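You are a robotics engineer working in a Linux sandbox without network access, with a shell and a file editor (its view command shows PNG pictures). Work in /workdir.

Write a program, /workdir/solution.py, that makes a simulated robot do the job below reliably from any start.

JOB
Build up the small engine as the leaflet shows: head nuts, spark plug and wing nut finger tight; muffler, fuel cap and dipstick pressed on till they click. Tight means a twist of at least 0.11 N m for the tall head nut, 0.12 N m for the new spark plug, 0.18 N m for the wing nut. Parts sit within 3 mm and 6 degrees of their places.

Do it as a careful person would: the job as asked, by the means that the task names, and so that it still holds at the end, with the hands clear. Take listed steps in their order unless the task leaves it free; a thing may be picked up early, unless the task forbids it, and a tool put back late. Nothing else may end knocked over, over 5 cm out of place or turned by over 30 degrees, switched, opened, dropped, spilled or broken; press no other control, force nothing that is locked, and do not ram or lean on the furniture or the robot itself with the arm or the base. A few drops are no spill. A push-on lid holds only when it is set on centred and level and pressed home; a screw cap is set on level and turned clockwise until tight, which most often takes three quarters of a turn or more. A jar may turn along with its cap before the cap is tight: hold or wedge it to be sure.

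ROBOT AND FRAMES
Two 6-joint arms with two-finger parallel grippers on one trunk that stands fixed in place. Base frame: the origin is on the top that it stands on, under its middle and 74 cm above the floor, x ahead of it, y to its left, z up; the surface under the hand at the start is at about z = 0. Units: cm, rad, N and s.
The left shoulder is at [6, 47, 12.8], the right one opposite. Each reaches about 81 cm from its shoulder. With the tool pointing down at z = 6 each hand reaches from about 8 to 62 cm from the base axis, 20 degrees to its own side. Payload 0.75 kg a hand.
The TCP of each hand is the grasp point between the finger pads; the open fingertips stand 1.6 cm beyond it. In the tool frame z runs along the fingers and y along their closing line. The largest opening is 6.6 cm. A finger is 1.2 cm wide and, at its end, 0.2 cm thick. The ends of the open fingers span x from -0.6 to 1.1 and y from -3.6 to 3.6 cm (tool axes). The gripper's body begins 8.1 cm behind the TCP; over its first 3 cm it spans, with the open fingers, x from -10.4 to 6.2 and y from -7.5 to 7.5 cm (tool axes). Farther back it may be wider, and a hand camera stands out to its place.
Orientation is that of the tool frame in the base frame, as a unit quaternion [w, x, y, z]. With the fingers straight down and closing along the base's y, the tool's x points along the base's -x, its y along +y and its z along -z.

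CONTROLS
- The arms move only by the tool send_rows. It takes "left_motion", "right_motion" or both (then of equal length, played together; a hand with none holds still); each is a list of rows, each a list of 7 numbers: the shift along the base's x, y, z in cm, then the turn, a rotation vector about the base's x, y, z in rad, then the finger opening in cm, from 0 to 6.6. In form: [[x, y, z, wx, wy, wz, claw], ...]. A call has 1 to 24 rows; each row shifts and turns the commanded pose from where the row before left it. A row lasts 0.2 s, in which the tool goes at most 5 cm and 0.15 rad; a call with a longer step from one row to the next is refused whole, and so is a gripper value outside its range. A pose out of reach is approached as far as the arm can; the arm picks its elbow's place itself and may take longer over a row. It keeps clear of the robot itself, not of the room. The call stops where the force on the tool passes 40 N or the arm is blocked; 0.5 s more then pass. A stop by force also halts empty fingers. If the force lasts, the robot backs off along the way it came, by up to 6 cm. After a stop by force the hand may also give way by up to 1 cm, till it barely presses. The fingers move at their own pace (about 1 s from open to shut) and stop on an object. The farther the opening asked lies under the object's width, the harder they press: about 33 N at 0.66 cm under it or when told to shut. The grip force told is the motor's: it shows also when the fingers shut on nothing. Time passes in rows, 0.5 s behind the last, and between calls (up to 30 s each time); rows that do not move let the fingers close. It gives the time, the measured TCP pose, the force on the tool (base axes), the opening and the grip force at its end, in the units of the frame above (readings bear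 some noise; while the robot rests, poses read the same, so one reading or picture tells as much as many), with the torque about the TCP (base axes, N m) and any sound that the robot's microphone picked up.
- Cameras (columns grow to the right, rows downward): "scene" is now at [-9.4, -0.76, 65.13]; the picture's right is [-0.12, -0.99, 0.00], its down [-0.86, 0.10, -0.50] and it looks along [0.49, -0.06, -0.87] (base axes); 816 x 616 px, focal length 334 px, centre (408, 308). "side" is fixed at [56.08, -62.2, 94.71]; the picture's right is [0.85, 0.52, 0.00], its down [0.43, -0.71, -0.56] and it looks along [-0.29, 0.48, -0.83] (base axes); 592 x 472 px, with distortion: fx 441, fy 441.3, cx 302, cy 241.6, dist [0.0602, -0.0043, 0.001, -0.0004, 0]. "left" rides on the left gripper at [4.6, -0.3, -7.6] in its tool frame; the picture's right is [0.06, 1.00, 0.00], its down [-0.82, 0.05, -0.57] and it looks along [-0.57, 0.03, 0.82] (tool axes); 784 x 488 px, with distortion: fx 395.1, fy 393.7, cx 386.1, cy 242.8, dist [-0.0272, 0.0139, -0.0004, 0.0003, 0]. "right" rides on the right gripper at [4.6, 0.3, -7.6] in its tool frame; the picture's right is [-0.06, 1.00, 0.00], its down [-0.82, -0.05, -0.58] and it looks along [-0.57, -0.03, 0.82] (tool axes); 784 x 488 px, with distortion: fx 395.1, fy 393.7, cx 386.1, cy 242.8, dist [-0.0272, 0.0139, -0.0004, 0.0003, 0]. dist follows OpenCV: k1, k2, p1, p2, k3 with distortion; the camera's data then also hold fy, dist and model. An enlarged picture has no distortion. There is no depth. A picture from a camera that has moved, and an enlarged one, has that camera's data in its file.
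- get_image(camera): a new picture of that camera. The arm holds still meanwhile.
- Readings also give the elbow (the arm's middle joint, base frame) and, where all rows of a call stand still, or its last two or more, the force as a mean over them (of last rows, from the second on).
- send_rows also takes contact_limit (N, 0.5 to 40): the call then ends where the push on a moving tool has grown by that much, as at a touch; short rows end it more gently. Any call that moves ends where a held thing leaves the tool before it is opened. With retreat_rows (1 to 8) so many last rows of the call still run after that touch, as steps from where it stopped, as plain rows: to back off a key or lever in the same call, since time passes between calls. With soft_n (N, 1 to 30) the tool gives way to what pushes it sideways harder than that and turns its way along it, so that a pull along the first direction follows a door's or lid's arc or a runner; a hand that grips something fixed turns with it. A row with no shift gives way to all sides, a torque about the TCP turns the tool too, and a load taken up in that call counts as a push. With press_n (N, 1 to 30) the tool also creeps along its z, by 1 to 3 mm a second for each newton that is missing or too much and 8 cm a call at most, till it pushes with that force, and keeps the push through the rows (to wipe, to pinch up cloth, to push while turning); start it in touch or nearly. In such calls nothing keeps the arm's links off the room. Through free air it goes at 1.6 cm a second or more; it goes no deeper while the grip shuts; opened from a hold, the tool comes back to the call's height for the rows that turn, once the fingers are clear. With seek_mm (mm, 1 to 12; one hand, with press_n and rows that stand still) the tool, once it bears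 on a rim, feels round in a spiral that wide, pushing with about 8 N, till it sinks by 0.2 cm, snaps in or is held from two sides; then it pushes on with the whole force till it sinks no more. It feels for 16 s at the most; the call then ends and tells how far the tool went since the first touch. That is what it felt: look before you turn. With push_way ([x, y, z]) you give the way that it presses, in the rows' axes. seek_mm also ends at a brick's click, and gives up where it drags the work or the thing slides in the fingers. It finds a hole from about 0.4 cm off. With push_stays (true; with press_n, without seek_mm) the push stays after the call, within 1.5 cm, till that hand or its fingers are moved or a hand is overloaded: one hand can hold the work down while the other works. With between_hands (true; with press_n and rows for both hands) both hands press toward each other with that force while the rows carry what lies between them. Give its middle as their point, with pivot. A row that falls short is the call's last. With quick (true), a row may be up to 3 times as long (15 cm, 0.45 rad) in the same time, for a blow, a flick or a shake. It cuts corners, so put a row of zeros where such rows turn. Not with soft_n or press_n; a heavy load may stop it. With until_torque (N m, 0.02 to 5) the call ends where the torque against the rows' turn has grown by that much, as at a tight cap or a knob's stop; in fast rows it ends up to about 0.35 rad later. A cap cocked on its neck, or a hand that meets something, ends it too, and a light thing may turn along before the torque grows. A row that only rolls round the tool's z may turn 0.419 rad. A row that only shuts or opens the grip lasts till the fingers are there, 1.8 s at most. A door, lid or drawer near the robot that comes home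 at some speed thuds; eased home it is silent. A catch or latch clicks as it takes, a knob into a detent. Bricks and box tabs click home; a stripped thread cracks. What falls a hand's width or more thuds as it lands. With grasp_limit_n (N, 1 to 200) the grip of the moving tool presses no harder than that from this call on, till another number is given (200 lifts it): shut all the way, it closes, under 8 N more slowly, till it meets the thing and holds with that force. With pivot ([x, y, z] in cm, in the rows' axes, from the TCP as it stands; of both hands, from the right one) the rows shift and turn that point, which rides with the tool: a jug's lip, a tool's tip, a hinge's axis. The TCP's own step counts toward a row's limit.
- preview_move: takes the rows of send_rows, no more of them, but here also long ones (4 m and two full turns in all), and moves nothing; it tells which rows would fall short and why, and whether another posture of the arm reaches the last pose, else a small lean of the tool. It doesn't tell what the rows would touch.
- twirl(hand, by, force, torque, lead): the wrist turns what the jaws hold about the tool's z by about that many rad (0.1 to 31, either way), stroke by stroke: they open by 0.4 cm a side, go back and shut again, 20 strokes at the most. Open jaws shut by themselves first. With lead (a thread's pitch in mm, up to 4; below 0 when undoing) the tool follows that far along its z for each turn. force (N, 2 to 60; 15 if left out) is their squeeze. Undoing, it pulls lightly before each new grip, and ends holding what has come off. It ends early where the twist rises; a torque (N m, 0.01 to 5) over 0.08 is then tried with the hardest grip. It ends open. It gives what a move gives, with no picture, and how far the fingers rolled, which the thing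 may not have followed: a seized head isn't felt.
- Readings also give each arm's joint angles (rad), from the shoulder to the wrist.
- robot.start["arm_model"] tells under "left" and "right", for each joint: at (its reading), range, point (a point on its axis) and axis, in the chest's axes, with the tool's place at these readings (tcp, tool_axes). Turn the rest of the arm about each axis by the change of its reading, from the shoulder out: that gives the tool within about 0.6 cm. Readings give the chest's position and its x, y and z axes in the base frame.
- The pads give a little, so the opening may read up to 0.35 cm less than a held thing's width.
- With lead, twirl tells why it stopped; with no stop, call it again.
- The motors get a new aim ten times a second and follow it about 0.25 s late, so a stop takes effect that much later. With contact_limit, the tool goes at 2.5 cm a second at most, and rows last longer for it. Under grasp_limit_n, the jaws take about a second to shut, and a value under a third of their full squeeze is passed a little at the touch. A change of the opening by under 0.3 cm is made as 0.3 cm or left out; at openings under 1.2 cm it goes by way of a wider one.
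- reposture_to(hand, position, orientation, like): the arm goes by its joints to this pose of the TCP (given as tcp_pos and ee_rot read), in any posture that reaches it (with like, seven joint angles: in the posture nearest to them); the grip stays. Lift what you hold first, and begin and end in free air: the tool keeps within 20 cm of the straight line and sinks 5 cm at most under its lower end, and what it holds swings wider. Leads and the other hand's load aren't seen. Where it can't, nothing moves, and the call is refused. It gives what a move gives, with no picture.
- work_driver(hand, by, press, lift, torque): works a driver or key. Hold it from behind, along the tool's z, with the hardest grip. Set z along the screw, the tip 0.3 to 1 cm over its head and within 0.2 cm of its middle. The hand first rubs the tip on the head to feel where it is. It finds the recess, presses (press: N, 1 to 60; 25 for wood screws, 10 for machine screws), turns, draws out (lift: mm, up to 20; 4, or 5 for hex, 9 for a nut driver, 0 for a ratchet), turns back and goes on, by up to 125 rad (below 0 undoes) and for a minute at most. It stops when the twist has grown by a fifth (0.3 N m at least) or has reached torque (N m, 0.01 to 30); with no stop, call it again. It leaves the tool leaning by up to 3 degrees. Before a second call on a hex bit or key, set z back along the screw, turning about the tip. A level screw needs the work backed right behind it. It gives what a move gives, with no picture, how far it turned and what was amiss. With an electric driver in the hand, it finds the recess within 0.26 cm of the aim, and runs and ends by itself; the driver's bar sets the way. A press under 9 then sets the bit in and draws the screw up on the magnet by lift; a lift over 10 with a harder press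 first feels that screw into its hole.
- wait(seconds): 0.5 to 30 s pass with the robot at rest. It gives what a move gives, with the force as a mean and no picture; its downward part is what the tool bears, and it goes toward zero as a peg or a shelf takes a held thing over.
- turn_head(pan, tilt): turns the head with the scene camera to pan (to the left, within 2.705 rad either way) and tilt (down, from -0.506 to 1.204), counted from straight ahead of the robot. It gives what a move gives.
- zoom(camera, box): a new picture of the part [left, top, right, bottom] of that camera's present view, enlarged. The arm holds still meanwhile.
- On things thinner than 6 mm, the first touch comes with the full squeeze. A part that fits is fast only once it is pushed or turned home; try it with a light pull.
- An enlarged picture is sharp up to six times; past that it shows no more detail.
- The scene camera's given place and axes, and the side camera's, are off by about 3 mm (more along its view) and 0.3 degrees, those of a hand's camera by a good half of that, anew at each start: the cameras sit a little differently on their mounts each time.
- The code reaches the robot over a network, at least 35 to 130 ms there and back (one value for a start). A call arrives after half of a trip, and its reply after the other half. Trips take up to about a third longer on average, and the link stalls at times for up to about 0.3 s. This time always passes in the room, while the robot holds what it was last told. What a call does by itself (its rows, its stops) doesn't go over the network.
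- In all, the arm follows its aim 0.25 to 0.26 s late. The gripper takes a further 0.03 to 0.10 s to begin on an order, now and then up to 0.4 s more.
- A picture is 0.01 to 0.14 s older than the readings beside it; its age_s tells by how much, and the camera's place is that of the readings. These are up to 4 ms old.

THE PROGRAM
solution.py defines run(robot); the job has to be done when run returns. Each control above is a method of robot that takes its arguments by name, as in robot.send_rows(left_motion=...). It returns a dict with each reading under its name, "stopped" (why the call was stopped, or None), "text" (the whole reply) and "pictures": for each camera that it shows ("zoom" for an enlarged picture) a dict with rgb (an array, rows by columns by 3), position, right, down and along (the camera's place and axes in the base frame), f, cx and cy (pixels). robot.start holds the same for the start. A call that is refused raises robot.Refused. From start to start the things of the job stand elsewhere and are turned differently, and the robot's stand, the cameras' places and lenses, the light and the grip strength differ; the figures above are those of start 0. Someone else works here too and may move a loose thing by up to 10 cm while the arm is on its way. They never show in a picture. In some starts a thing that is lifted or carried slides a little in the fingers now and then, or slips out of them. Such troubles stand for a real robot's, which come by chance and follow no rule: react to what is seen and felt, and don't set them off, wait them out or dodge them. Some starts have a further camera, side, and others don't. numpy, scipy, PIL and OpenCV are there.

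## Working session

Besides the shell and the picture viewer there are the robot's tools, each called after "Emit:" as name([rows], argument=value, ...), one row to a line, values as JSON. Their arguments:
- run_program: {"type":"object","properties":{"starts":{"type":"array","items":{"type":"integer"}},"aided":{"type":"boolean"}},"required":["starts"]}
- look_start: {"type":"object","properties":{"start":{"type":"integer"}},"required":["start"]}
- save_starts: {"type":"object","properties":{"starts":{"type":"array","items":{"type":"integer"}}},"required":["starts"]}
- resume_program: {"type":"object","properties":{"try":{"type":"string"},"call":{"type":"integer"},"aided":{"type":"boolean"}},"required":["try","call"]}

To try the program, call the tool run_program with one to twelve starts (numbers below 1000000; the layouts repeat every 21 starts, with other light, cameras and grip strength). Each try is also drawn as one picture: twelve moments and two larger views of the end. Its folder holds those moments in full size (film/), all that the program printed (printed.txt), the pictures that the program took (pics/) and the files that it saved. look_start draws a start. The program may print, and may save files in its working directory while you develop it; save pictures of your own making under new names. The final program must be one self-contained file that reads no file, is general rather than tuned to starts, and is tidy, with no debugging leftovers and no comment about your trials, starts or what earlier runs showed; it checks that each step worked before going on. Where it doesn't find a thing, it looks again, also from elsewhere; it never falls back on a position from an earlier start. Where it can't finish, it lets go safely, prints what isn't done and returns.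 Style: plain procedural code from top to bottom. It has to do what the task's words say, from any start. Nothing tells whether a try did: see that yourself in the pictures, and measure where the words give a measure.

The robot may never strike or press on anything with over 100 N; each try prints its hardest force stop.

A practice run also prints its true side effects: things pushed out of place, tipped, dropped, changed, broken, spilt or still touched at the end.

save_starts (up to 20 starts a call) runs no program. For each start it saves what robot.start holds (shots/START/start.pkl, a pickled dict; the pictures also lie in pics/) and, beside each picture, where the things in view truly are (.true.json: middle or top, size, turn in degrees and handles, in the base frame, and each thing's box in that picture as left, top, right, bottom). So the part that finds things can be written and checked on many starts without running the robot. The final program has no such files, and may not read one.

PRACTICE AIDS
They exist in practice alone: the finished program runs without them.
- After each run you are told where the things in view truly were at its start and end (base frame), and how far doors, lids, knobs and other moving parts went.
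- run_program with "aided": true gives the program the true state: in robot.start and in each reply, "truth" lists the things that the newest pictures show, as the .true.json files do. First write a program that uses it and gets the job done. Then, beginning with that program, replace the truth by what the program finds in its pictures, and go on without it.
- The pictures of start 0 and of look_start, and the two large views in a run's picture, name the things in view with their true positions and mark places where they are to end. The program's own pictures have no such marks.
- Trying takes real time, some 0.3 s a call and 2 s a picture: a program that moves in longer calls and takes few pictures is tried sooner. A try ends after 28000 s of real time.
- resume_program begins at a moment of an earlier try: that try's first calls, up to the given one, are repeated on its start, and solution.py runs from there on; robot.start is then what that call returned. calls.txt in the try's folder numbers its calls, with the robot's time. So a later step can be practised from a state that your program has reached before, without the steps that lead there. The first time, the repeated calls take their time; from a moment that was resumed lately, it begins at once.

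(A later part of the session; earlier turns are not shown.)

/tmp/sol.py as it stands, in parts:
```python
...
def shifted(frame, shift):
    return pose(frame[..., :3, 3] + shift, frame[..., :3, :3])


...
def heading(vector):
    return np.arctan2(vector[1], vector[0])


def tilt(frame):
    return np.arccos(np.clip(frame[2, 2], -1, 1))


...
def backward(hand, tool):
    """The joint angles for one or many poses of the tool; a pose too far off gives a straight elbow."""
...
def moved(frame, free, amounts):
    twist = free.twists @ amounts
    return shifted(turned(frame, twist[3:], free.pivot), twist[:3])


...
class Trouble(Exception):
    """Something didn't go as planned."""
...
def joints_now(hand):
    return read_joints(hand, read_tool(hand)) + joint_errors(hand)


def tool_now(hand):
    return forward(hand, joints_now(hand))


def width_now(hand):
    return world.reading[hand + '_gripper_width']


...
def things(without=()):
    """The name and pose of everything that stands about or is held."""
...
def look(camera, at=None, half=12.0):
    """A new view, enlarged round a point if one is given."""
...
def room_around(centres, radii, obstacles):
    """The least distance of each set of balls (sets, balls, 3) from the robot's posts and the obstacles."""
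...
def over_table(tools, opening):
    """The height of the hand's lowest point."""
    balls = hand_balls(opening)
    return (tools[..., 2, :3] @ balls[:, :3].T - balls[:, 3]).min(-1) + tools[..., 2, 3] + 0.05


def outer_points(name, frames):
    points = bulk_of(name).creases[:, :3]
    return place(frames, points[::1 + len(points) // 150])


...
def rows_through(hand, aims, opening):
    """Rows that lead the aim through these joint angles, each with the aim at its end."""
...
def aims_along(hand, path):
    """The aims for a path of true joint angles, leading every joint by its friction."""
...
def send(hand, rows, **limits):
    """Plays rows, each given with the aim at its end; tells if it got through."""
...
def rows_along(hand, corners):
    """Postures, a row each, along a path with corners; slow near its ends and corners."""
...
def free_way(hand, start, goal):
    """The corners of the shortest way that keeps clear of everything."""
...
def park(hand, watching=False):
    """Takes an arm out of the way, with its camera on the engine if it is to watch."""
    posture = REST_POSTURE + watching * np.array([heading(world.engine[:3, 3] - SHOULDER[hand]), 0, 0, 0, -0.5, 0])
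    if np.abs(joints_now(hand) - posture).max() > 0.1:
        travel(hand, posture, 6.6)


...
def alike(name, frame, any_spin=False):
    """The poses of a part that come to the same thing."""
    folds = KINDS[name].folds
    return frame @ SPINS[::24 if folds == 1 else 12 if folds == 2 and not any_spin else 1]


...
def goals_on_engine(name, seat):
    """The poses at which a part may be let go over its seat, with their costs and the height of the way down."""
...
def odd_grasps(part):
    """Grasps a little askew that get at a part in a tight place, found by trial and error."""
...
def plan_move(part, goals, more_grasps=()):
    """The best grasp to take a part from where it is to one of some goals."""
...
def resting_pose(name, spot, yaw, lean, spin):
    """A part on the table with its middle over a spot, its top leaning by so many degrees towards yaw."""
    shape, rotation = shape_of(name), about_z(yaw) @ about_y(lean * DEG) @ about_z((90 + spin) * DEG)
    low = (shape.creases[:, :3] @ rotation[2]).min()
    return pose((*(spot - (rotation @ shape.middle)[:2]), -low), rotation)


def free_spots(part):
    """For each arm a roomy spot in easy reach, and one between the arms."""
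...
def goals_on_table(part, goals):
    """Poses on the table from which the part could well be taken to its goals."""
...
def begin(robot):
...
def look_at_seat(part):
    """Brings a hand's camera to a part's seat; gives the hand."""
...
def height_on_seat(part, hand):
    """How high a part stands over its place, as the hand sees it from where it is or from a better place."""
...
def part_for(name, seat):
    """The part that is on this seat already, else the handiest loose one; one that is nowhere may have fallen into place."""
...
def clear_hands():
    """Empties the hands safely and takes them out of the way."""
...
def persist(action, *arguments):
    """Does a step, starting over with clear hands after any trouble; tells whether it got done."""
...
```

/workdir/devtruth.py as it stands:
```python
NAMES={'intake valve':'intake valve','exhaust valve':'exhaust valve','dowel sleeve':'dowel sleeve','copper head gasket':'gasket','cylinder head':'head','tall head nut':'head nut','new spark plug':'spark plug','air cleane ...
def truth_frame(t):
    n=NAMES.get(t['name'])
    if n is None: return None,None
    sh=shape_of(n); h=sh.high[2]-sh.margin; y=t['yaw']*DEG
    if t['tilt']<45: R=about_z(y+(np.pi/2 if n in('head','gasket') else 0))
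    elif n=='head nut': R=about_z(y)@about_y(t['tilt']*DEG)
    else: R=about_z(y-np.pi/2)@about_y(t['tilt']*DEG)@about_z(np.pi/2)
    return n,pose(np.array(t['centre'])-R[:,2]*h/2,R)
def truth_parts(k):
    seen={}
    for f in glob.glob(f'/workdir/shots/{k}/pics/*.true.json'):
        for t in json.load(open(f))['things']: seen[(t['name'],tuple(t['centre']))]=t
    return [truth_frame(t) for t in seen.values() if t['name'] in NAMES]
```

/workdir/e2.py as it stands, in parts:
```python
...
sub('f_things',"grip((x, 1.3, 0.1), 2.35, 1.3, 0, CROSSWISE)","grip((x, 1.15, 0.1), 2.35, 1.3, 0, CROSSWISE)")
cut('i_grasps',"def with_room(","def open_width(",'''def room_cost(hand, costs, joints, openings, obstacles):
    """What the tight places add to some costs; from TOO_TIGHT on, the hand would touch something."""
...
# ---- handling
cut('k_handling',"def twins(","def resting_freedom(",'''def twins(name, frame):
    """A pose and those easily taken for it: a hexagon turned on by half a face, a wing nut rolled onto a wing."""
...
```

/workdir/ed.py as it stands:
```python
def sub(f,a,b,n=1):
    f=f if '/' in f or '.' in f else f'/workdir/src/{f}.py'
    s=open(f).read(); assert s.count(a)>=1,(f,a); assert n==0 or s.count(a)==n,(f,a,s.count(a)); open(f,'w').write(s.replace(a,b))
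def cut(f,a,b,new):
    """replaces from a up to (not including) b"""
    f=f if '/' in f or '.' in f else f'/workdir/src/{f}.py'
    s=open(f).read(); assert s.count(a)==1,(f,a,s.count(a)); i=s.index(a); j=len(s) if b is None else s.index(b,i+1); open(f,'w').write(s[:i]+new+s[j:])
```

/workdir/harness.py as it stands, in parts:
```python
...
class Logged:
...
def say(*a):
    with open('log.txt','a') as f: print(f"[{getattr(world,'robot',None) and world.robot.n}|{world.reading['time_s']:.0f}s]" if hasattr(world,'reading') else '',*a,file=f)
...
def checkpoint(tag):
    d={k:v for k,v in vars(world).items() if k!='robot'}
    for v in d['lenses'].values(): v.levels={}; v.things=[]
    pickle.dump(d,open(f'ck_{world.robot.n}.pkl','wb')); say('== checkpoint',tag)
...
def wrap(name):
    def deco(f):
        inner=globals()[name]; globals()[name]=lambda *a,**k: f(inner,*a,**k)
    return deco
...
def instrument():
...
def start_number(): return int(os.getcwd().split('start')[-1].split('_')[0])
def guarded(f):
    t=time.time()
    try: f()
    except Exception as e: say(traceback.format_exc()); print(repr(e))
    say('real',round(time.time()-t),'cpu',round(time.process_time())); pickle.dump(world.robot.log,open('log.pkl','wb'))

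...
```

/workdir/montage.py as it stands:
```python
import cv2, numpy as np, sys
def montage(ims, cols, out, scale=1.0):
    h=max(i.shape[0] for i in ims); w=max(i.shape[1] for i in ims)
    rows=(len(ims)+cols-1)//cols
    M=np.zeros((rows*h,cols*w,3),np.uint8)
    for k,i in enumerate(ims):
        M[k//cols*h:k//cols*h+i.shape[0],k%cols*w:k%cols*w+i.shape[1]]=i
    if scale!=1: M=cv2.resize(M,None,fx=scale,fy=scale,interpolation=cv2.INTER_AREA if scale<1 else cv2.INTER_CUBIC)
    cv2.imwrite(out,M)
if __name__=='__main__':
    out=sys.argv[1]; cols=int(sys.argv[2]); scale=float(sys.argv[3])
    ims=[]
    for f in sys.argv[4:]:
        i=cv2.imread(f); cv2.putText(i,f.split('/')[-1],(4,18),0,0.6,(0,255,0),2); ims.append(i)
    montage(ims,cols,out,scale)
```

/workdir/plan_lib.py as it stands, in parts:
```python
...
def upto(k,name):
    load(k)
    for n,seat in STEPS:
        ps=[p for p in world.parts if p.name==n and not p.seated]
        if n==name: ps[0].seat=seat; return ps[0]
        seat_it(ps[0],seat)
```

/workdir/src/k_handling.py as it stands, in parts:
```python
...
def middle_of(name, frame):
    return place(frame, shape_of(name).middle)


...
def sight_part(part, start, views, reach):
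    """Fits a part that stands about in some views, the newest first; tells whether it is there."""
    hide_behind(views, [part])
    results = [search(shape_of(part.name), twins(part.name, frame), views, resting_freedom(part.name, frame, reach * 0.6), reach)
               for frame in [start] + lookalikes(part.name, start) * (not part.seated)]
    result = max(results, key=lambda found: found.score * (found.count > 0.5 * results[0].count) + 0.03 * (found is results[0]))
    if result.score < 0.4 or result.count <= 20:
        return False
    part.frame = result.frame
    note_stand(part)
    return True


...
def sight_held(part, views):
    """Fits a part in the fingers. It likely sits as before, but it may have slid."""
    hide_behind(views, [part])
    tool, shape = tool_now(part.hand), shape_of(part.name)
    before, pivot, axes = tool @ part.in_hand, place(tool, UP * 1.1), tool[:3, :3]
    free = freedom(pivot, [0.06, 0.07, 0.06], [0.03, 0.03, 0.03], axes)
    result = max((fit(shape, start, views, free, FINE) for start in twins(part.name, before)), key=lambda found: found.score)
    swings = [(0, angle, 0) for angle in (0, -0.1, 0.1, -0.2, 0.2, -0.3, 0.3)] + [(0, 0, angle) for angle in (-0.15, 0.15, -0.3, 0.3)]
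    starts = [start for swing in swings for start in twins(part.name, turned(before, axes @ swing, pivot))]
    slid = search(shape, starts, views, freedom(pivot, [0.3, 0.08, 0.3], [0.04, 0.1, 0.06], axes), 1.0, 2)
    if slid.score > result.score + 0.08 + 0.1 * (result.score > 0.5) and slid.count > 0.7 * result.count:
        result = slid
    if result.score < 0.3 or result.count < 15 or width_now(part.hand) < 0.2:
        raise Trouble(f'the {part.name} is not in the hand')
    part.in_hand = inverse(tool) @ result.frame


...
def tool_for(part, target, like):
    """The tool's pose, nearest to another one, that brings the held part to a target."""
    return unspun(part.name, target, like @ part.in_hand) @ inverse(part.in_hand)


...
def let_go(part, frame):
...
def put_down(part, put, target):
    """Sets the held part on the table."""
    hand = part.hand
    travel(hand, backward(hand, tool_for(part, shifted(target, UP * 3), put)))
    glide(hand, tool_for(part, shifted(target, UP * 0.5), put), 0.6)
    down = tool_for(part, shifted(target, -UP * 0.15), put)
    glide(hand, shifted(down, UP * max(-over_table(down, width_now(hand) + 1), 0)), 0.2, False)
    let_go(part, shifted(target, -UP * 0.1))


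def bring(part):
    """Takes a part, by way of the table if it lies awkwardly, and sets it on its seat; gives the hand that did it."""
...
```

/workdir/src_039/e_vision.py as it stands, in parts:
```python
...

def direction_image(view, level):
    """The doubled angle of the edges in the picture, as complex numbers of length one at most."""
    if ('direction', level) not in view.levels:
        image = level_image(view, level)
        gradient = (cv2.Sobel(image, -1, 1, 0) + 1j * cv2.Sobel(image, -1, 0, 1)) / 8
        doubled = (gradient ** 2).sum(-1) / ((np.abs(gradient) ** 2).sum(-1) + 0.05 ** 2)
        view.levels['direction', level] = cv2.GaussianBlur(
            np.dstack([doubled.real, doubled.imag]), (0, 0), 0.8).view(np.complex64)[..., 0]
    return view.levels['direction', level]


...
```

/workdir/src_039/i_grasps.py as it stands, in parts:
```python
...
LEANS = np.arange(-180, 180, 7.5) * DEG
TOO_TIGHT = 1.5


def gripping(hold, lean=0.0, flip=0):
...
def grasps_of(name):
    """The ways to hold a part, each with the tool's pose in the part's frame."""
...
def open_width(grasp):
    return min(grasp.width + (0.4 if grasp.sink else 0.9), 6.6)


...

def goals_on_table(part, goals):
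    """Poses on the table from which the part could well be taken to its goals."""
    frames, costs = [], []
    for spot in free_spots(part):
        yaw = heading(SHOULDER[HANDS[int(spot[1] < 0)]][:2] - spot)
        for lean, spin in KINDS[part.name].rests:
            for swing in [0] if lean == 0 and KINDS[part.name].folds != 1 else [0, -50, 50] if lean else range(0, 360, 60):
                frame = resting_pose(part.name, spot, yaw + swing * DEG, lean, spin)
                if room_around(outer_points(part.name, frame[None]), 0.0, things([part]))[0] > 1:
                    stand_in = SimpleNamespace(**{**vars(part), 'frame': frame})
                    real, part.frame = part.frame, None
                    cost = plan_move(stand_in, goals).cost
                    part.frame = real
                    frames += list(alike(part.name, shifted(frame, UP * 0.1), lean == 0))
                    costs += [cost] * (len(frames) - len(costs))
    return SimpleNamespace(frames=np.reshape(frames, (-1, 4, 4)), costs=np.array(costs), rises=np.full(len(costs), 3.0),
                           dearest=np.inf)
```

```bash
cd /workdir; python3 - <<'F'
from ed import *
sub('e_vision','def direction_image','''def evidence(result, bonus=0.0):
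    """How many more of a fit's edge samples match than would by chance."""
    return (result.score + bonus - 0.35) * result.count


def direction_image''')
sub('k_handling',"key=lambda found: found.score * (found.count > 0.5 * results[0].count) + 0.03 * (found is results[0]))","key=lambda found: evidence(found, 0.05 * (found is results[0])))")
sub('k_handling',"and slid.count > 0.7 * result.count:","and slid.count > 0.4 * result.count and evidence(slid) > evidence(result):")
sub('i_grasps','''                    frames += list(alike(part.name, shifted(frame, UP * 0.1), lean == 0))
                    costs += [cost] * (len(frames) - len(costs))
''','''                    frames += list(alike(part.name, shifted(frame, UP * 0.1), lean == 0))
                    costs += [cost] * (len(frames) - len(costs))
                    for way in np.arange(12 * (KINDS[part.name].rests == [UPRIGHT] and tilt(part.frame) > 1)) * 30 * DEG:
                        frames.append(shifted(resting_pose(part.name, spot, yaw + way, TIPPED, 0), UP * 0.1))
                        costs.append(cost + 0.5)
''')
sub('i_grasps','TOO_TIGHT = 1.5\n','TOO_TIGHT = 1.5\nTIPPED = 52\n')
F
cat > t_flipplan.py <<'F'
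from plan_lib import *
for k in map(int,sys.argv[1:]):
  for name in ('pan','lid','fuel cap','element'):
    part=upto(k,name); m=middle_of(name,part.frame); part.frame=resting_pose(name,m[:2],1.0,90 if name=='element' else 180,0); t=time.time()
    goals=goals_on_engine(name,part.seat); plan=plan_move(part,goals); table=goals_on_table(part,goals); first=plan_move(part,table,odd_grasps(part))
    print(k,name,m[:2].round(),f'direct {plan.cost:.1f} via {first.cost:.1f} ({time.time()-t:.0f}s)',*((first.hand,'pick tilt',round(180-tilt(first.pick)/DEG),'put',round(180-tilt(first.put)/DEG),'part',round(tilt(table.frames[first.goal])/DEG),backward(first.hand,first.pick).round(1),backward(first.hand,first.put).round(1)) if first.cost<1e9 else ()),flush=True)
F
python3 t_flipplan.py 1 2
```

```text
1 pan [ 24. -21.] direct inf via inf (2s)
1 lid [ 35. -35.] direct inf via inf (1s)
1 fuel cap [18. 17.] direct inf via inf (2s)
1 element [17. -7.] direct 2.9 via inf (1s)
2 pan [13.  7.] direct inf via inf (1s)
2 lid [ 32. -48.] direct inf via inf (1s)
2 fuel cap [26. 41.] direct inf via inf (1s)
2 element [ 30. -30.] direct 1.5 via 1.8 (1s) right pick tilt 30 put 60 part 0 [ 0.7  0.4  1.8 -0.1  1.4 -0.2] [ 1.2  0.3  2.3 -1.3  1.1  2.5]
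```

```bash
cd /workdir; sed -i 's/yaw + way, TIPPED, 0)/yaw + way, TIPPED, -90)/' src/i_grasps.py; cat >> t_flipplan.py <<'F'
for name in ('pan','lid','fuel cap'):
    F=resting_pose(name,np.array([30,30.]),0,180,-90); G=resting_pose(name,np.array([30,30.]),0,52,-90)
    for g in grasps_of(name):
        T=F@g.tool; U=G@g.tool
        if T[2,2]<-.4 and U[2,2]<.3: print(name,'pick',round(180-tilt(T)/DEG),'rise',round(-over_table(T,open_width(g)),2),'put',round(180-tilt(U)/DEG),round(over_table(U,open_width(g)),2))
F
python3 t_flipplan.py 1 2; cat src/d_robot_shape.py | sed -n 1,45p
```

```text
1 pan [ 24. -21.] direct inf via inf (2s)
1 lid [ 35. -35.] direct inf via inf (1s)
1 fuel cap [18. 17.] direct inf via inf (2s)
1 element [17. -7.] direct 2.9 via 2.2 (2s) right pick tilt 15 put 38 part 52 [ 1.4  0.5  1.6 -0.3  1.2  0.5] [ 1.6  0.2  2.1 -0.9  0.9  1.9]
2 pan [13.  7.] direct inf via inf (1s)
2 lid [ 32. -48.] direct inf via inf (1s)
2 fuel cap [26. 41.] direct inf via inf (1s)
2 element [ 30. -30.] direct 1.5 via 1.1 (1s) right pick tilt 22 put 16 part 52 [ 0.7  0.3  1.9 -0.1  1.3 -0.2] [ 0.7  0.1  2.2 -0.   0.6  0. ]
pan pick 60 rise 3.26 put 68 -0.25
pan pick 52 rise 1.37 put 76 -1.73
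pan pick 45 rise 0.23 put 83 -3.14
pan pick 38 rise 0.22 put 90 -4.46
pan pick 30 rise 0.2 put 98 -5.68
pan pick 22 rise 0.17 put 106 -6.88
lid pick 60 rise 3.16 put 68 -0.31
lid pick 52 rise 1.26 put 76 -1.79
lid pick 45 rise 0.11 put 83 -3.22
lid pick 38 rise 0.09 put 90 -4.56
lid pick 30 rise 0.06 put 98 -5.79
lid pick 22 rise 0.03 put 106 -7.0
fuel cap pick 60 rise 3.16 put 68 -0.54
fuel cap pick 52 rise 1.28 put 76 -2.0
fuel cap pick 45 rise 0.15 put 83 -3.4
fuel cap pick 38 rise 0.15 put 90 -4.71
fuel cap pick 30 rise 0.14 put 98 -5.91
fuel cap pick 22 rise 0.11 put 106 -7.1
# ---------------------------------------------------------------- the hand's shape (tool frame)

TIP = 1.6
FINGER_SECTIONS = [  # z, x from, x to, inner y, outer y, when shut
    (1.65, -0.55, 1.0, 0.0, 0.2), (-0.2, -1.0, 1.1, 0.05, 0.95), (-3.7, -2.0, 1.95, 0.4, 2.35),
    (-4.6, -2.3, 2.75, 0.45, 2.5), (-5.8, -2.6, 2.75, 0.45, 2.55), (-8.2, -2.0, 2.0, 0.45, 2.55)]
HAND_BLOCKS = [  # rail, motor, camera, bracket
    list(product((-2.0, 2.0), (-7.5, 7.5), (-8.0, -11.2))),
    list(product((-3.6, 2.9), (-2.4, 2.4), (-9.2, -21.0))),
    [(x, y, z) for x, z in ((5.0, -7.2), (6.2, -8.7), (4.8, -9.7), (2.0, -9.3), (2.0, -8.4)) for y in (-1.3, 1.3)],
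    [(x, y, z) for x, z in ((-9.6, -9.9), (-10.6, -12.6), (-6.6, -14.2), (-3.4, -13.4), (-3.4, -11.4))
     for y in (-2.8, 2.8)]]


def hand_pieces(opening):
    """The corners of the convex pieces that the hand is made of."""
    rings = [[(x, y + opening / 2, z) for x in (x0, x1) for y in (y0, y1)] for z, x0, x1, y0, y1 in FINGER_SECTIONS]
    finger = [np.vstack(rings[:2]), np.vstack(rings[1:3]), np.vstack(rings[2:])]
    return [piece * [1, side, 1] for piece in finger for side in (-1, 1)] + [np.array(b) for b in HAND_BLOCKS]


def hull_planes(corners, margin):
    return np.unique(ConvexHull(corners).equations.round(6), axis=0) - [0, 0, 0, margin]


def skin(corners, pitch):
    """Points all over a convex piece."""
    points = [corners]
    for triangle in corners[ConvexHull(corners).simplices]:
        count = int(np.ceil(norm(triangle - np.roll(triangle, 1, 0), axis=1).max() / pitch))
        points.append([(i, j, count - i - j) for i in range(count + 1) for j in range(count + 1 - i)] @ triangle / count)
    points = np.vstack(points)
    return np.vstack([corners, points[np.unique(np.round(points / pitch), axis=0, return_index=True)[1]]])


@lru_cache(None)
def shut_hand():
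    """Balls (x, y, z, radius) that cover the shut hand, and the side to which each moves as it opens."""
    balls = []
    for piece, pitch, side in zip(hand_pieces(0), np.repeat([0.35, 0.6, 1.0, 2.2, 2.2], 2), [-1, 1] * 3 + [0] * 4):
        points = skin(piece, pitch)
        radii = np.interp(-points[:, 2], [0.5, 4], [0, 0.45]) if side else np.ones(len(points))
        balls.append(np.c_[points, radii, np.full(len(points), side)])
    return np.vstack(balls)
```

```bash
cd /workdir; python3 - <<'F'
from ed import *
cut('i_grasps','def goals_on_table',None,'''def tipped_poses(name, spot):
    """Poses from which a flat part falls on its foot, which is the only way to turn it over; each with its height."""
    return [(shifted(resting_pose(name, spot, yaw * DEG, 52, spin), UP * height), height)
            for yaw, spin, height in product(range(0, 360, 30), (-90, 90), (0.5, 2.0, 3.5))]


def goals_on_table(part, goals):
    """Poses on the table from which the part could well be taken to its goals."""
    frames, costs, kind = [], [], KINDS[part.name]
    for spot, (lean, spin) in product(free_spots(part), kind.rests):
        yaw = heading(SHOULDER[HANDS[int(spot[1] < 0)]][:2] - spot)
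        for swing in [0] if lean == 0 and kind.folds != 1 else [0, -50, 50] if lean else range(0, 360, 60):
            frame = resting_pose(part.name, spot, yaw + swing * DEG, lean, spin)
            if room_around(outer_points(part.name, frame[None]), 0.0, things([part]))[0] > 1:
                stand_in = SimpleNamespace(**{**vars(part), 'frame': frame})
                real, part.frame = part.frame, None
                cost = plan_move(stand_in, goals).cost
                part.frame = real
                options = [(option, 0) for option in alike(part.name, shifted(frame, UP * 0.1), lean == 0)]
                if kind.rests == [UPRIGHT] and tilt(real) > 2:
                    options = tipped_poses(part.name, spot)
                frames += [option for option, _ in options]
                costs += [cost + 0.3 * height for _, height in options]
    return SimpleNamespace(frames=np.reshape(frames, (-1, 4, 4)), costs=np.array(costs), rises=np.full(len(costs), 3.0),
                           dearest=np.inf)
''')
sub('i_grasps','TIPPED = 52\n','')
sub('k_handling','''    let_go(part, shifted(target, -UP * 0.1))
''','''    let_go(part, shifted(target, -UP * 0.1))
    if 0.5 < tilt(target) < 1:
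        part.frame = resting_pose(part.name, (middle_of(part.name, target) - 2 * target[:3, 2])[:2], 0, *UPRIGHT)
''')
F
sed -i '/^for name in (.pan.,.lid.,.fuel cap.):$/,$d' t_flipplan.py; sed -i "s/'part',round(tilt(table.frames\[first.goal\])\/DEG)/'at',table.frames[first.goal][:3,3].round(1)/" t_flipplan.py;  python3 t_flipplan.py 1 2 3 4
```

```text
1 pan [ 24. -21.] direct inf via 4.4 (2s) right pick tilt 45 put 83 at [ 26.1 -22.2   5.8] [ 1.4  0.3  2.3 -0.9  1.  -0.7] [ 1.5  0.6  2.1 -1.1  1.7  2.7]
1 lid [ 35. -35.] direct inf via 4.5 (1s) right pick tilt 45 put 83 at [ 35.5 -38.    5.8] [-0.1  0.1  2.5  1.3  0.8  0.7] [-0.4  0.5  2.2  1.2  1.6 -2.8]
1 fuel cap [18. 17.] direct inf via 4.7 (2s) left pick tilt 45 put 83 at [16.4 12.7  5.3] [-1.4  0.6  1.7  0.3  1.6  0.4] [-0.7  0.4  2.4 -1.7  1.4  2.9]
1 element [17. -7.] direct 2.9 via inf (1s)
2 pan [13.  7.] direct inf via inf (1s)
2 lid [ 32. -48.] direct inf via 4.2 (1s) right pick tilt 45 put 83 at [ 41.5 -48.5   5.8] [-0.2  0.5  1.9  0.2  1.5  0.2] [-0.6  0.7  1.8  1.   1.8 -2.6]
2 fuel cap [26. 41.] direct inf via 4.2 (1s) left pick tilt 45 put 83 at [35.5 38.3  5.3] [ 0.   0.3  2.2 -0.3  1.4 -0.3] [ 0.4  0.5  2.2 -1.2  1.6  2.8]
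2 element [ 30. -30.] direct 1.5 via 1.8 (1s) right pick tilt 30 put 60 at [ 34.  -24.    0.1] [ 0.7  0.4  1.8 -0.1  1.4 -0.2] [ 1.2  0.3  2.3 -1.3  1.1  2.5]
3 pan [ 29. -36.] direct inf via 4.5 (1s) right pick tilt 45 put 83 at [ 34.  -24.5   5.8] [ 0.7  0.4  2.  -0.4  1.4 -0.3] [ 0.1  0.5  2.4  1.6  1.4 -2.8]
3 lid [ 19. -17.] direct inf via 4.8 (2s) right pick tilt 45 put 83 at [ 16.2 -12.4   5.8] [ 1.6  0.3  2.3 -1.   1.  -0.7] [ 0.7  0.4  2.4  1.7  1.4 -2.9]
3 fuel cap [47. 14.] direct inf via 4.7 (2s) left pick tilt 45 put 83 at [13.8 10.9  5.3] [-0.4  0.8  1.2 -0.8  1.4 -1.1] [-1.9  0.5  2.4  1.7  1.4 -2.8]
3 element [52. -2.] direct inf via 3.4 (1s) left pick tilt 36 put 64 at [14.5  9.   0.1] [-0.7  1.   0.8 -0.5  1.  -1.7] [-1.   0.2  2.5 -2.1  0.9  2.4]
4 pan [ 35. -41.] direct inf via 4.1 (1s) right pick tilt 45 put 83 at [ 41.5 -41.    5.8] [-0.1  0.5  1.9  0.5  1.4  0.5] [-0.4  0.6  2.   1.2  1.7 -2.6]
4 lid [ 20. -16.] direct inf via 4.6 (2s) right pick tilt 45 put 83 at [ 19.2 -13.9   5.8] [0.8 0.5 1.8 0.6 1.4 0.6] [ 0.6  0.5  2.4  1.6  1.4 -2.8]
4 fuel cap [31. 45.] direct inf via 4.1 (1s) left pick tilt 45 put 83 at [43.  45.8  5.3] [-0.1  0.5  1.9 -0.   1.6 -0. ] [ 0.5  0.7  1.8 -1.1  1.7  2.6]
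4 element [ 21. -27.] direct 1.6 via 1.8 (1s) right pick tilt 38 put 52 at [ 34.  -24.    0.1] [ 1.   0.4  1.9 -0.   1.5 -0. ] [ 1.2  0.4  2.1 -1.   1.2  2.4]
```

```bash
cd /workdir; python3 - <<'F'
from ed import *
cut('i_grasps','def tipped_poses','def goals_on_table','''def turning_poses(name, spot):
    """Goals for a flat part that lies upside down, with their costs: tipped so that it falls on its foot, or else just moved."""
    tipped = [(shifted(resting_pose(name, spot, yaw * DEG, 52, spin), UP * height), 0.3 * height)
              for yaw, spin, height in product(range(0, 360, 30), (-90, 90), (0.5, 2.0, 3.5))]
    return tipped + [(frame, 6) for frame in alike(name, shifted(resting_pose(name, spot, 0, *UPSIDE_DOWN), UP * 0.1))]


''')
sub('i_grasps','options = tipped_poses(part.name, spot)','options = turning_poses(part.name, spot)')
sub('i_grasps','[cost + 0.3 * height for _, height in options]','[cost + extra for _, extra in options]')
F
cat >> harness.py <<'F'
def drop_job(which=range(19)):
    """Lets each part fall once on its way, then sets it in place without fastening it."""
    rng=np.random.default_rng(start_number()); D=SimpleNamespace(armed=False)
    @wrap('lower_into')
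    def _(f,part,put,lowest):
        if not D.armed: return f(part,put,lowest)
        D.armed=False; hand=part.hand; arm=world.arms[hand]
        goal=backward(hand, tool_for(part, shifted(world.engine @ part.seat, UP * (KINDS[part.name].entry + 1.5)), put))
        rows=rows_through(hand,aims_along(hand,rows_along(hand,free_way(hand,joints_now(hand),goal))),0.0)
        k=min(int(rng.integers(2,8)),len(rows)-3); wide=min(width_now(hand)+1.5,6.6)
        send(hand,rows[:k]+[(r[:6]+[wide],a) for r,a in rows[k:k+3]]); arm.opening=wide; world.parts=[p for p in world.parts if p is not part]
        at=tool_now(hand)[:3,3]; park(hand); look('scene')
        say('DROP',part.name,'row',k,'of',len(rows),'hand at',at.round(),[(np.round(t['centre']).tolist(),t['tilt']) for t in world.robot.last_truth if NAMES.get(t['name'])==part.name and t['centre'][2]<19])
        raise Trouble('dropped on purpose')
    def place_only(name,seat):
        say('STEP',name)
        try:
            part=part_for(name,seat); h=height_on_seat(part,look_at_seat(part) if part.seated else bring(part))
            if h>KINDS[name].stop+.35 and not KINDS[name].top: h=height_on_seat(part,bring(part))
            world.tried=[]
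        except Exception as e: say('TROUBLE',e,[f'{q.name}:{q.lineno}' for q in traceback.extract_tb(e.__traceback__) if q.name!='_'][1:]); raise
        checkpoint('done '+name)
    steps=[(name,seat) for name,kind in KINDS.items() for seat in kind.seats]; failed=[]
    needs={'head nut':'head','spark plug':'head','lid':'element','wing nut':'lid'}
    for k,(name,seat) in enumerate(steps):
        if needs.get(name) in failed: failed.append(name); continue
        D.armed=k in which
        for attempt in range(5):
            try:
                if attempt: clear_hands()
                place_only(name,seat); break
            except (Trouble,world.robot.Refused) as e: pass
        else:
            failed.append(name); say('FAILED',name); persist(clear_hands); KINDS[name].seats=[q for q in KINDS[name].seats if q is not seat]
            world.parts=[p for p in world.parts if p.seat is not seat or p.seated]
    print('failed',failed)
F
cat > mk3.sh <<'F'
#!/bin/bash
cat > /workdir/solution.py <<G
import sys; sys.path.insert(0,'/workdir')
exec(open('/workdir/dev.py').read())
def job(robot): begin(Logged(robot)); persist(get_ready) and drop_job($1)
def run(robot):
    instrument()
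    guarded(lambda: job(robot))
G
F
chmod +x mk3.sh; ./mk3.sh; python3 t_flipplan.py 2 | head -2; rm -rf runs/0[0-2][0-3]_*/pics runs/01*/pics
```

```text
2 pan [13.  7.] direct inf via 6.6 (2s) left pick tilt 0 put 0 at [13.   7.5  1.4] [-1.4  0.4  1.8  0.   1.  -0.3] [-1.4  0.3  1.8  0.   1.  -0.3]
2 lid [ 32. -48.] direct inf via 4.2 (1s) right pick tilt 45 put 83 at [ 41.5 -48.5   5.8] [-0.2  0.5  1.9  0.2  1.5  0.2] [-0.6  0.7  1.8  1.   1.8 -2.6]
Traceback (most recent call last):
  File "/workdir/t_flipplan.py", line 6, in <module>
    print(k,name,m[:2].round(),f'direct {plan.cost:.1f} via {first.cost:.1f} ({time.time()-t:.0f}s)',*((first.hand,'pick tilt',round(180-tilt(first.pick)/DEG),'put',round(180-tilt(first.put)/DEG),'at',table.frames[first.goal][:3,3].round(1),backward(first.hand,first.pick).round(1),backward(first.hand,first.put).round(1)) if first.cost<1e9 else ()),flush=True)
    ~~~~~^^^^^^^^^^^^^^^^^^^^^^^^^^^^^^^^^^^^^^^^^^^^^^^^^^^^^^^^^^^^^^^^^^^^^^^^^^^^^^^^^^^^^^^^^^^^^^^^^^^^^^^^^^^^^^^^^^^^^^^^^^^^^^^^^^^^^^^^^^^^^^^^^^^^^^^^^^^^^^^^^^^^^^^^^^^^^^^^^^^^^^^^^^^^^^^^^^^^^^^^^^^^^^^^^^^^^^^^^^^^^^^^^^^^^^^^^^^^^^^^^^^^^^^^^^^^^^^^^^^^^^^^^^^^^^^^^^^^^^^^^^^^^^^^^^^^^^^^^^^^^^^^^^^^^^^^^^^^^^^^^^^^^^^^^^^^^^^^^^^^^^^^^^^^^^^^
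BrokenPipeError: [Errno 32] Broken pipe
Exception ignored on flushing sys.stdout:
BrokenPipeError: [Errno 32] Broken pipe
```

Emit:
run_program(starts=[1,3,4,6,7], aided=true)

```text
start 1: the program ran to its end; ended at 2896 s after 2554 calls; force stops 1, the hardest at 40 N; side effects: sv rest on the floor; picture: runs/040_start1/film.png
truly, at the start (base frame, cm): intake valve middle [19.2, -38.2, 0.7], turned -129.0 degrees; exhaust valve middle [28.4, -54.8, 0.7], turned 166.0 degrees; dowel sleeve middle [9.7, 29.3, 0.7], turned -74.0 degrees; dowel sleeve middle [42.9, 16.7, 0.7], turned -139.0 degrees; copper head gasket middle [43.7, 28.9, 1.3], turned -90.0 degrees; cylinder head middle [31.1, 23.4, 1.5], turned -99.0 degrees; air cleaner pan middle [23.5, -20.5, 0.7], turned 24.0 degrees; pleated element middle [16.7, -6.8, 1.8], turned 128.0 degrees; air cleaner lid middle [35.3, -34.8, 0.6], turned 149.0 degrees; tank strainer middle [49.3, 16.9, 1.6], turned 59.0 degrees; tall head nut middle [47.9, -6.5, 0.9], turned 156.0 degrees; tall head nut middle [26.8, -30.6, 0.9], turned -171.0 degrees; tall head nut middle [15.7, -25.9, 0.9], turned 135.0 degrees; new spark plug middle [46.0, -33.7, 6.4], turned -87.0 degrees; wing nut middle [36.4, -27.0, 0.8], turned 129.0 degrees; muffler middle [54.9, 25.7, 2.1], turned -158.0 degrees
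truly, at the end (base frame, cm): intake valve middle [30.4, -5.1, 12.5], turned 164.0 degrees; exhaust valve middle [33.6, -5.1, 12.5], turned -135.0 degrees; dowel sleeve middle [35.6, -6.5, 16.0], turned -13.0 degrees; dowel sleeve middle [29.0, 1.5, 16.0], turned -107.0 degrees; copper head gasket middle [32.0, -2.7, 16.4], turned -89.0 degrees; cylinder head middle [35.4, 27.0, 1.5], turned 18.0 degrees; air cleaner pan middle [29.0, -12.9, 15.7], turned -21.0 degrees; pleated element middle [29.1, -12.9, 17.1], turned 11.0 degrees; air cleaner lid middle [29.0, -13.0, 18.6], turned -169.0 degrees; tank strainer middle [56.3, 12.6, 1.5], turned 62.0 degrees; tall head nut middle [47.9, -6.5, 0.9], turned 156.0 degrees; tall head nut middle [42.1, -5.2, 0.9], turned -154.0 degrees; tall head nut middle [26.8, -30.6, 0.9], turned -171.0 degrees; tall head nut middle [15.7, -25.9, 0.9], turned 135.0 degrees; new spark plug middle [45.8, -33.7, 6.4], turned -87.0 degrees; wing nut middle [29.0, -13.0, 20.8], turned 44.0 degrees
failed ['head', 'head nut', 'head nut', 'head nut', 'head nut', 'spark plug', 'strainer', 'dipstick']

start 3: the program ran to its end; ended at 3101 s after 2899 calls; force stops 0; side effects: none; picture: runs/040_start3/film.png
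truly, at the start (base frame, cm): intake valve middle [52.4, 6.8, 0.7], turned -120.0 degrees; exhaust valve middle [33.1, -19.0, 0.7], turned 127.0 degrees; dowel sleeve middle [31.3, 18.8, 0.7], turned 170.0 degrees; dowel sleeve middle [51.7, 22.7, 0.7], turned 131.0 degrees; copper head gasket middle [41.5, 28.5, 1.3], turned -90.0 degrees; cylinder head middle [6.6, 23.9, 1.5], turned 149.0 degrees; air cleaner pan middle [29.2, -35.7, 0.7], turned 39.0 degrees; pleated element middle [52.8, -1.5, 1.8], turned -18.0 degrees; air cleaner lid middle [19.0, -16.2, 0.6], turned 50.0 degrees; tank strainer middle [29.6, 28.8, 1.6], turned -78.0 degrees; tall head nut middle [9.9, -3.3, 0.9], turned 56.0 degrees; tall head nut middle [42.6, -5.3, 0.9], turned 39.0 degrees; tall head nut middle [11.1, 2.9, 0.9], turned -56.0 degrees; tall head nut middle [16.3, -39.1, 0.9], turned -174.0 degrees; new spark plug middle [46.4, -30.9, 6.4], turned -86.0 degrees; wing nut middle [18.3, -32.9, 0.8], turned 20.0 degrees
truly, at the end (base frame, cm): intake valve middle [30.4, -0.1, 12.5], turned -65.0 degrees; exhaust valve middle [33.6, -0.1, 12.5], turned 104.0 degrees; dowel sleeve middle [29.0, 6.5, 16.0], turned 106.0 degrees; copper head gasket middle [32.0, 2.4, 16.1], turned -90.0 degrees; cylinder head middle [32.0, 2.4, 17.7], turned -89.0 degrees; air cleaner pan middle [29.0, -7.9, 15.7], turned 80.0 degrees; pleated element middle [29.1, -7.9, 17.1], turned 1.0 degrees; air cleaner lid middle [29.0, -7.9, 18.6], turned -70.0 degrees; tank strainer middle [33.3, 13.7, 14.3], turned -123.0 degrees; tall head nut middle [28.4, -1.5, 20.3], turned -121.0 degrees; tall head nut middle [35.0, 6.5, 20.3], turned 104.0 degrees; tall head nut middle [29.0, 6.5, 20.3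], turned -162.0 degrees; tall head nut middle [35.6, -1.5, 20.3], turned -45.0 degrees; new spark plug middle [45.0, -22.8, 4.9], turned 25.0 degrees; wing nut middle [29.0, -8.0, 20.8], turned -122.0 degrees; muffler middle [38.6, -6.3, 16.7], turned -56.0 degrees
failed ['spark plug', 'dipstick']

start 4: the program ran to its end; ended at 3938 s after 3405 calls; force stops 0; side effects: none; picture: runs/040_start4/film.png
truly, at the start (base frame, cm): intake valve middle [20.2, 2.6, 0.7], turned -116.0 degrees; exhaust valve middle [30.1, -23.7, 0.7], turned -9.0 degrees; dowel sleeve middle [52.4, 10.3, 0.7], turned 146.0 degrees; dowel sleeve middle [49.1, 18.8, 0.7], turned -106.0 degrees; copper head gasket middle [36.3, 32.3, 1.3], turned -71.0 degrees; cylinder head middle [44.8, 51.6, 1.5], turned -86.0 degrees; air cleaner pan middle [35.1, -40.4, 0.7], turned -125.0 degrees; pleated element middle [20.8, -26.3, 1.8], turned 33.0 degrees; air cleaner lid middle [19.5, -16.0, 0.6], turned 137.0 degrees; tank strainer middle [14.9, 34.8, 1.6], turned 54.0 degrees; tall head nut middle [46.6, 6.6, 0.9], turned 46.0 degrees; tall head nut middle [10.8, -17.1, 0.9], turned 73.0 degrees; tall head nut middle [13.7, -4.7, 0.9], turned -88.0 degrees; tall head nut middle [47.3, -2.0, 0.9], turned -111.0 degrees; new spark plug middle [46.2, -24.1, 6.4], turned -80.0 degrees; wing nut middle [28.2, -16.0, 0.8], turned -71.0 degrees
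truly, at the end (base frame, cm): intake valve middle [30.4, 4.9, 12.5], turned -151.0 degrees; exhaust valve middle [33.6, 4.9, 12.5], turned 117.0 degrees; dowel sleeve middle [29.0, 11.5, 16.0], turned 136.0 degrees; dowel sleeve middle [35.6, 3.5, 16.0], turned -129.0 degrees; copper head gasket middle [31.9, 7.5, 16.1], turned -90.0 degrees; cylinder head middle [32.0, 7.5, 17.7], turned -90.0 degrees; air cleaner pan middle [29.0, -3.0, 15.7], turned -40.0 degrees; pleated element middle [26.1, -15.4, 2.5], turned 42.0 degrees; air cleaner lid middle [19.5, -16.0, 0.6], turned 137.0 degrees; tank strainer middle [20.8, 32.5, 1.6], turned 5.0 degrees; tall head nut middle [35.0, 11.5, 20.3], turned 76.0 degrees; tall head nut middle [28.4, 3.5, 20.3], turned 145.0 degrees; tall head nut middle [29.0, 11.5, 20.3], turned -168.0 degrees; tall head nut middle [35.6, 3.5, 20.3], turned -29.0 degrees; new spark plug middle [50.3, -13.8, 0.9], turned 177.0 degrees; wing nut middle [28.5, -15.8, 0.7], turned -66.0 degrees
failed ['spark plug', 'element', 'lid', 'wing nut', 'strainer', 'dipstick']

start 6: the program ran to its end; ended at 2941 s after 2345 calls; force stops 0; side effects: none; picture: runs/040_start6/film.png
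truly, at the start (base frame, cm): intake valve middle [34.3, -23.5, 0.7], turned -171.0 degrees; exhaust valve middle [42.2, -7.1, 0.7], turned -113.0 degrees; dowel sleeve middle [12.1, 4.5, 0.7], turned 107.0 degrees; dowel sleeve middle [15.3, 22.7, 0.7], turned -72.0 degrees; copper head gasket middle [40.6, 30.6, 1.3], turned -71.0 degrees; cylinder head middle [23.9, 27.5, 1.5], turned -75.0 degrees; air cleaner pan middle [51.2, 0.2, 0.7], turned 20.0 degrees; pleated element middle [15.9, -15.8, 1.8], turned 127.0 degrees; air cleaner lid middle [24.4, -38.9, 0.6], turned 0.0 degrees; tank strainer middle [9.2, 30.8, 1.6], turned 27.0 degrees; tall head nut middle [45.8, 8.5, 0.9], turned -170.0 degrees; tall head nut middle [11.3, 14.0, 0.9], turned 95.0 degrees; tall head nut middle [30.1, -17.6, 0.9], turned -116.0 degrees; tall head nut middle [41.1, -0.5, 0.9], turned -160.0 degrees; new spark plug middle [40.9, -29.5, 6.4], turned -88.0 degrees; wing nut middle [24.9, -18.4, 0.8], turned -117.0 degrees
truly, at the end (base frame, cm): intake valve middle [25.4, -0.1, 12.5], turned -123.0 degrees; exhaust valve middle [28.6, -0.1, 12.5], turned 157.0 degrees; dowel sleeve middle [-5.2, 23.5, 0.7], turned -107.0 degrees; copper head gasket middle [46.8, 24.0, 0.1], turned -118.0 degrees; cylinder head middle [26.9, 2.4, 17.5], turned -90.0 degrees; air cleaner pan middle [24.1, -8.0, 15.7], turned 76.0 degrees; pleated element middle [24.0, -8.0, 17.1], turned 87.0 degrees; air cleaner lid middle [23.9, -8.0, 18.6], turned 126.0 degrees; tank strainer middle [8.4, 19.4, 1.6], turned -178.0 degrees; tall head nut middle [23.4, -1.5, 20.3], turned 150.0 degrees; tall head nut middle [24.0, 6.5, 20.3], turned 165.0 degrees; tall head nut middle [30.0, 6.5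, 20.3], turned 29.0 degrees; tall head nut middle [30.6, -1.5, 20.3], turned -76.0 degrees; new spark plug middle [34.3, -13.5, 0.9], turned -141.0 degrees; wing nut middle [24.0, -8.0, 20.8], turned 150.0 degrees; muffler middle [33.6, -6.3, 16.7], turned -131.0 degrees
failed ['spark plug', 'strainer']

start 7: the program ran to its end; ended at 1530 s after 1168 calls; force stops 1, the hardest at 47 N; side effects: none; picture: runs/040_start7/film.png
truly, at the start (base frame, cm): intake valve middle [23.4, -17.6, 0.7], turned 171.0 degrees; exhaust valve middle [16.2, -31.2, 0.7], turned 114.0 degrees; dowel sleeve middle [22.2, 38.4, 0.7], turned -106.0 degrees; dowel sleeve middle [45.7, 21.0, 0.7], turned 84.0 degrees; copper head gasket middle [51.3, 30.1, 1.3], turned -79.0 degrees; cylinder head middle [29.8, 26.5, 1.5], turned 40.0 degrees; air cleaner pan middle [53.4, 7.6, 0.7], turned -50.0 degrees; pleated element middle [51.8, -1.6, 1.8], turned -86.0 degrees; air cleaner lid middle [10.3, -18.6, 0.6], turned -50.0 degrees; tank strainer middle [43.3, 40.8, 1.6], turned 179.0 degrees; tall head nut middle [25.5, -33.8, 0.9], turned -103.0 degrees; tall head nut middle [45.2, -2.2, 0.9], turned -62.0 degrees; tall head nut middle [44.9, -43.0, 0.9], turned 172.0 degrees; tall head nut middle [38.7, -44.5, 0.9], turned -69.0 degrees; new spark plug middle [35.4, -26.2, 6.4], turned -74.0 degrees; wing nut middle [29.9, -44.7, 0.8], turned 1.0 degrees
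truly, at the end (base frame, cm): intake valve middle [30.4, -0.1, 12.5], turned -118.0 degrees; exhaust valve middle [33.6, -0.1, 12.5], turned -122.0 degrees; dowel sleeve middle [35.6, -1.5, 16.0], turned -142.0 degrees; dowel sleeve middle [29.0, 6.5, 16.0], turned 14.0 degrees; copper head gasket middle [47.8, 18.0, 0.1], turned -84.0 degrees; cylinder head middle [29.5, 27.1, 1.5], turned 41.0 degrees; air cleaner pan middle [53.4, 7.6, 0.7], turned -50.0 degrees; pleated element middle [51.8, -1.6, 1.8], turned -86.0 degrees; air cleaner lid middle [10.3, -18.6, 0.6], turned -50.0 degrees; tank strainer middle [43.3, 40.8, 1.6], turned 179.0 degrees; tall head nut middle [25.5, -33.8, 0.9], turned -103.0 degrees; tall head nut middle [45.2, -2.2, 0.9], turned -62.0 degrees; tall head nut middle [44.9, -43.0, 0.9], turned 172.0 degrees; tall head nut middle [38.7, -44.5, 0.9], turned -69.0 degrees; new spark plug middle [35.4, -26.2, 6.4], turned -74.0 degrees; wing nut middle [29.9, -44.7, 0.8], turned 1.0 degrees
trouble: the arm was held up
trouble: the arm was held up
trouble: the arm was held up
trouble: the arm was held up
trouble: the arm was held up
trouble: the arm was held up
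trouble: the arm was held up
trouble: the arm was held up
trouble: the arm was held up
trouble: the arm was held up
trouble: the arm was held up
trouble: the arm was held up
trouble: the arm was held up
trouble: the arm was held up
trouble: the arm was held up
trouble: the arm was held up
trouble: the arm was held up
trouble: the arm was held up
trouble: the arm was held up
trouble: the arm was held up
trouble: the arm was held up
trouble: the arm was held up
trouble: the arm was held up
trouble: the arm was held up
trouble: the arm was held up
trouble: the arm was held up
trouble: the arm was held up
trouble: the arm was held up
trouble: the arm was held up
trouble: the arm was held up
trouble: the arm was held up
trouble: the arm was held up
trouble: the arm was held up
trouble: the arm was held up
trouble: the arm was held up
trouble: the arm was held up
trouble: the arm was held up
trouble: the arm was held up
trouble: the arm was held up
trouble: the arm was held up
trouble: the arm was held up
trouble: the arm was held up
trouble: the arm was held up
trouble: the arm was held up
trouble: the arm was held up
trouble: the arm was held up
trouble: the arm was held up
trouble: the arm was held up
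trouble: the arm was held up
trouble: the arm was held up
trouble: the arm was held up
trouble: the arm was held up
trouble: the arm was held up
trouble: the arm was held up
trouble: the arm was held up
trouble: the arm was held up
failed ['gasket', 'head', 'head nut', 'head nut', 'head nut', 'head nut', 'spark plug', 'pan', 'element', 'lid', 'wing nut', 'strainer', 'fuel cap', 'dipstick', 'muffler']
```

```bash
cd /workdir; for s in 1 3 4 6; do echo "== $s"; grep "DROP\|TROUBLE\|FAILED\|   ! " runs/040_start$s/log.txt | grep -v "on purpose" | sed "s/\['part_for.*//; s/\['bring.*//; s/the commanded pose.*//" | cut -c1-150 | awk '/DROP/{printf "%s\n", $0; next}{print "      " $0}' | sed 's/\[\([0-9]*\)|[0-9]*s\]/\1/; s/hand at//; s/\.0//g' | grep -v "^$" > /tmp/d$s; wc -l /tmp/d$s; done; cut -c1-130 /tmp/d1 /tmp/d3
```

```text
== 1
45 /tmp/d1
== 3
36 /tmp/d3
== 4
48 /tmp/d4
== 6
39 /tmp/d6
      121    ! send_rows heard=thud
123 DROP intake valve row 4 of 27  [ 41. -47.  22.] [([46, -53, 1], 83)]
      202    ! send_rows stopped=stopped in row 5 (right hand): the force on the tool passed its limit at 40 N (the readings are f
225 DROP exhaust valve row 5 of 23  [ 39. -36.  10.] [([33, -46, 1], 84)]
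      309    ! send_rows heard=thud
311 DROP dowel sleeve row 6 of 18  [20. 11. 19.] [([14, 14, 1], 90), ([43, 17, 1], 0)]
      394    ! send_rows heard=thud, thud
396 DROP dowel sleeve row 7 of 26  [20. 12. 18.] [([24, 50, 1], 90), ([29, 2, 16], 0)]
517 DROP gasket row 2 of 18  [44. 18. 15.] [([45, 27, 1], 0)]
      568 TROUBLE the fingers do not get down to the gasket 
      582 TROUBLE the fingers do not get down to the gasket 
      613    ! reposture_to stopped=stopped (left hand): the held thing left the tool; 
      614 TROUBLE the arm was held up 
      760 TROUBLE the fingers do not get down to the head 
795 DROP head row 2 of 18  [34. 24. 17.] [([34, 24, 2], 0)]
      983 TROUBLE the head does not go in 
      996 TROUBLE the head is not where it was 
      1089    ! send_rows heard=thud, thud
      1097 TROUBLE the head is not on its place 
      1097 FAILED head
      1117    ! send_rows heard=thud
1119 DROP pan row 6 of 16  [ 21. -24.  24.] [([22, -19, 1], 0)]
      1209    ! send_rows heard=thud
1211 DROP element row 7 of 15  [ 25. -14.  27.] [([19, -9, 2], 0)]
1293 DROP lid row 3 of 16  [ 35. -29.  12.] [([35, -32, 1], 0)]
1374 DROP wing nut row 3 of 31  [ 36. -24.   6.] [([38, -23, 1], 117)]
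      1508 TROUBLE the wing nut does not go in 
      1569    ! send_rows heard=thud
1571 DROP strainer row 7 of 14  [42. 14. 25.] [([56, 13, 2], 82)]
      1599 TROUBLE the strainer is not where it was 
      1643 TROUBLE the strainer is not where it was 
      1756 TROUBLE the strainer is not on its place 
      1788 TROUBLE the strainer is not where it was 
      1788 FAILED strainer
      1804    ! send_rows heard=thud
1806 DROP fuel cap row 4 of 13  [19. 16. 20.] []
1936 DROP dipstick row 3 of 23  [ 46. -35.  24.] []
      2050 TROUBLE the dipstick is not on its place 
      2164 TROUBLE the dipstick is not on its place 
      2282 TROUBLE the dipstick is not on its place 
      2418 TROUBLE the dipstick is not on its place 
      2418 FAILED dipstick
      2455 TROUBLE the muffler is not where it was 
      2481    ! send_rows heard=thud
2483 DROP muffler row 6 of 29  [49. 33. 14.] []
146 DROP intake valve row 6 of 28  [46.  5. 11.] [([52, 5, 1], 83)]
292 DROP exhaust valve row 2 of 28  [ 31. -22.  15.] [([32, -21, 1], 84)]
412 DROP dowel sleeve row 3 of 17  [44. 11. 16.] [([31, 19, 1], 0), ([51, 17, 1], 90)]
586 DROP dowel sleeve row 3 of 37  [14. 17. 17.] [([29, 6, 16], 0), ([15, 14, 1], 90)]
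708 DROP gasket row 3 of 17  [41. 16. 19.] [([44, 24, 1], 10)]
      834    ! send_rows heard=thud
836 DROP head row 6 of 26  [11. 20. 21.] [([7, 23, 2], 0)]
      947    ! send_rows heard=thud
949 DROP head nut row 7 of 28  [13.  1. 20.] [([18, 3, 1], 94), ([43, -5, 1], 97), ([11, 3, 1], 97), ([16, -39, 1
      1009    ! send_rows heard=thud
1011 DROP head nut row 5 of 33  [ 48. -18.  17.] [([18, 3, 1], 94), ([50, -18, 1], 97), ([16, -39, 1], 97)]
1115 DROP head nut row 2 of 44  [18.  1. 16.] [([19, -0, 1], 97), ([50, -18, 1], 97)]
1250 DROP head nut row 2 of 38  [ 17. -13.  13.] [([14, -12, 1], 94)]
1332 DROP spark plug row 3 of 29  [ 45. -24.  12.] [([46, -28, 8], 0)]
      1462 TROUBLE the spark plug is not on its place 
      1520 TROUBLE the spark plug cannot be taken 
      1639 TROUBLE the spark plug is not on its place 
      1776 TROUBLE the spark plug is not on its place 
      1776 FAILED spark plug
1795 DROP pan row 4 of 15  [ 32. -20.  17.] [([33, -28, 1], 0)]
      1881    ! send_rows heard=thud
1883 DROP element row 5 of 18  [ 43. -10.  27.] [([48, -5, 2], 0)]
      1980    ! send_rows heard=thud
1982 DROP lid row 4 of 19  [ 20. -16.  18.] [([21, -15, 1], 0)]
2063 DROP wing nut row 3 of 36  [ 18. -30.   5.] [([18, -34, 1], 90)]
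      2096 TROUBLE the wing nut is not where it was 
2159 DROP strainer row 2 of 12  [30. 28. 20.] [([30, 28, 2], 0)]
2236 DROP fuel cap row 6 of 12  [41. 13. 22.] []
      2284 TROUBLE the fuel cap is not where it was 
2362 DROP dipstick row 6 of 23  [ 41. -12.  26.] []
      2477 TROUBLE the dipstick is not on its place 
      2582 TROUBLE the dipstick is not on its place 
      2698 TROUBLE the dipstick is not on its place 
      2814 TROUBLE the dipstick is not on its place 
      2814 FAILED dipstick
2863 DROP muffler row 2 of 38  [ 14. -13.  17.] [([17, -8, 2], 90)]
```

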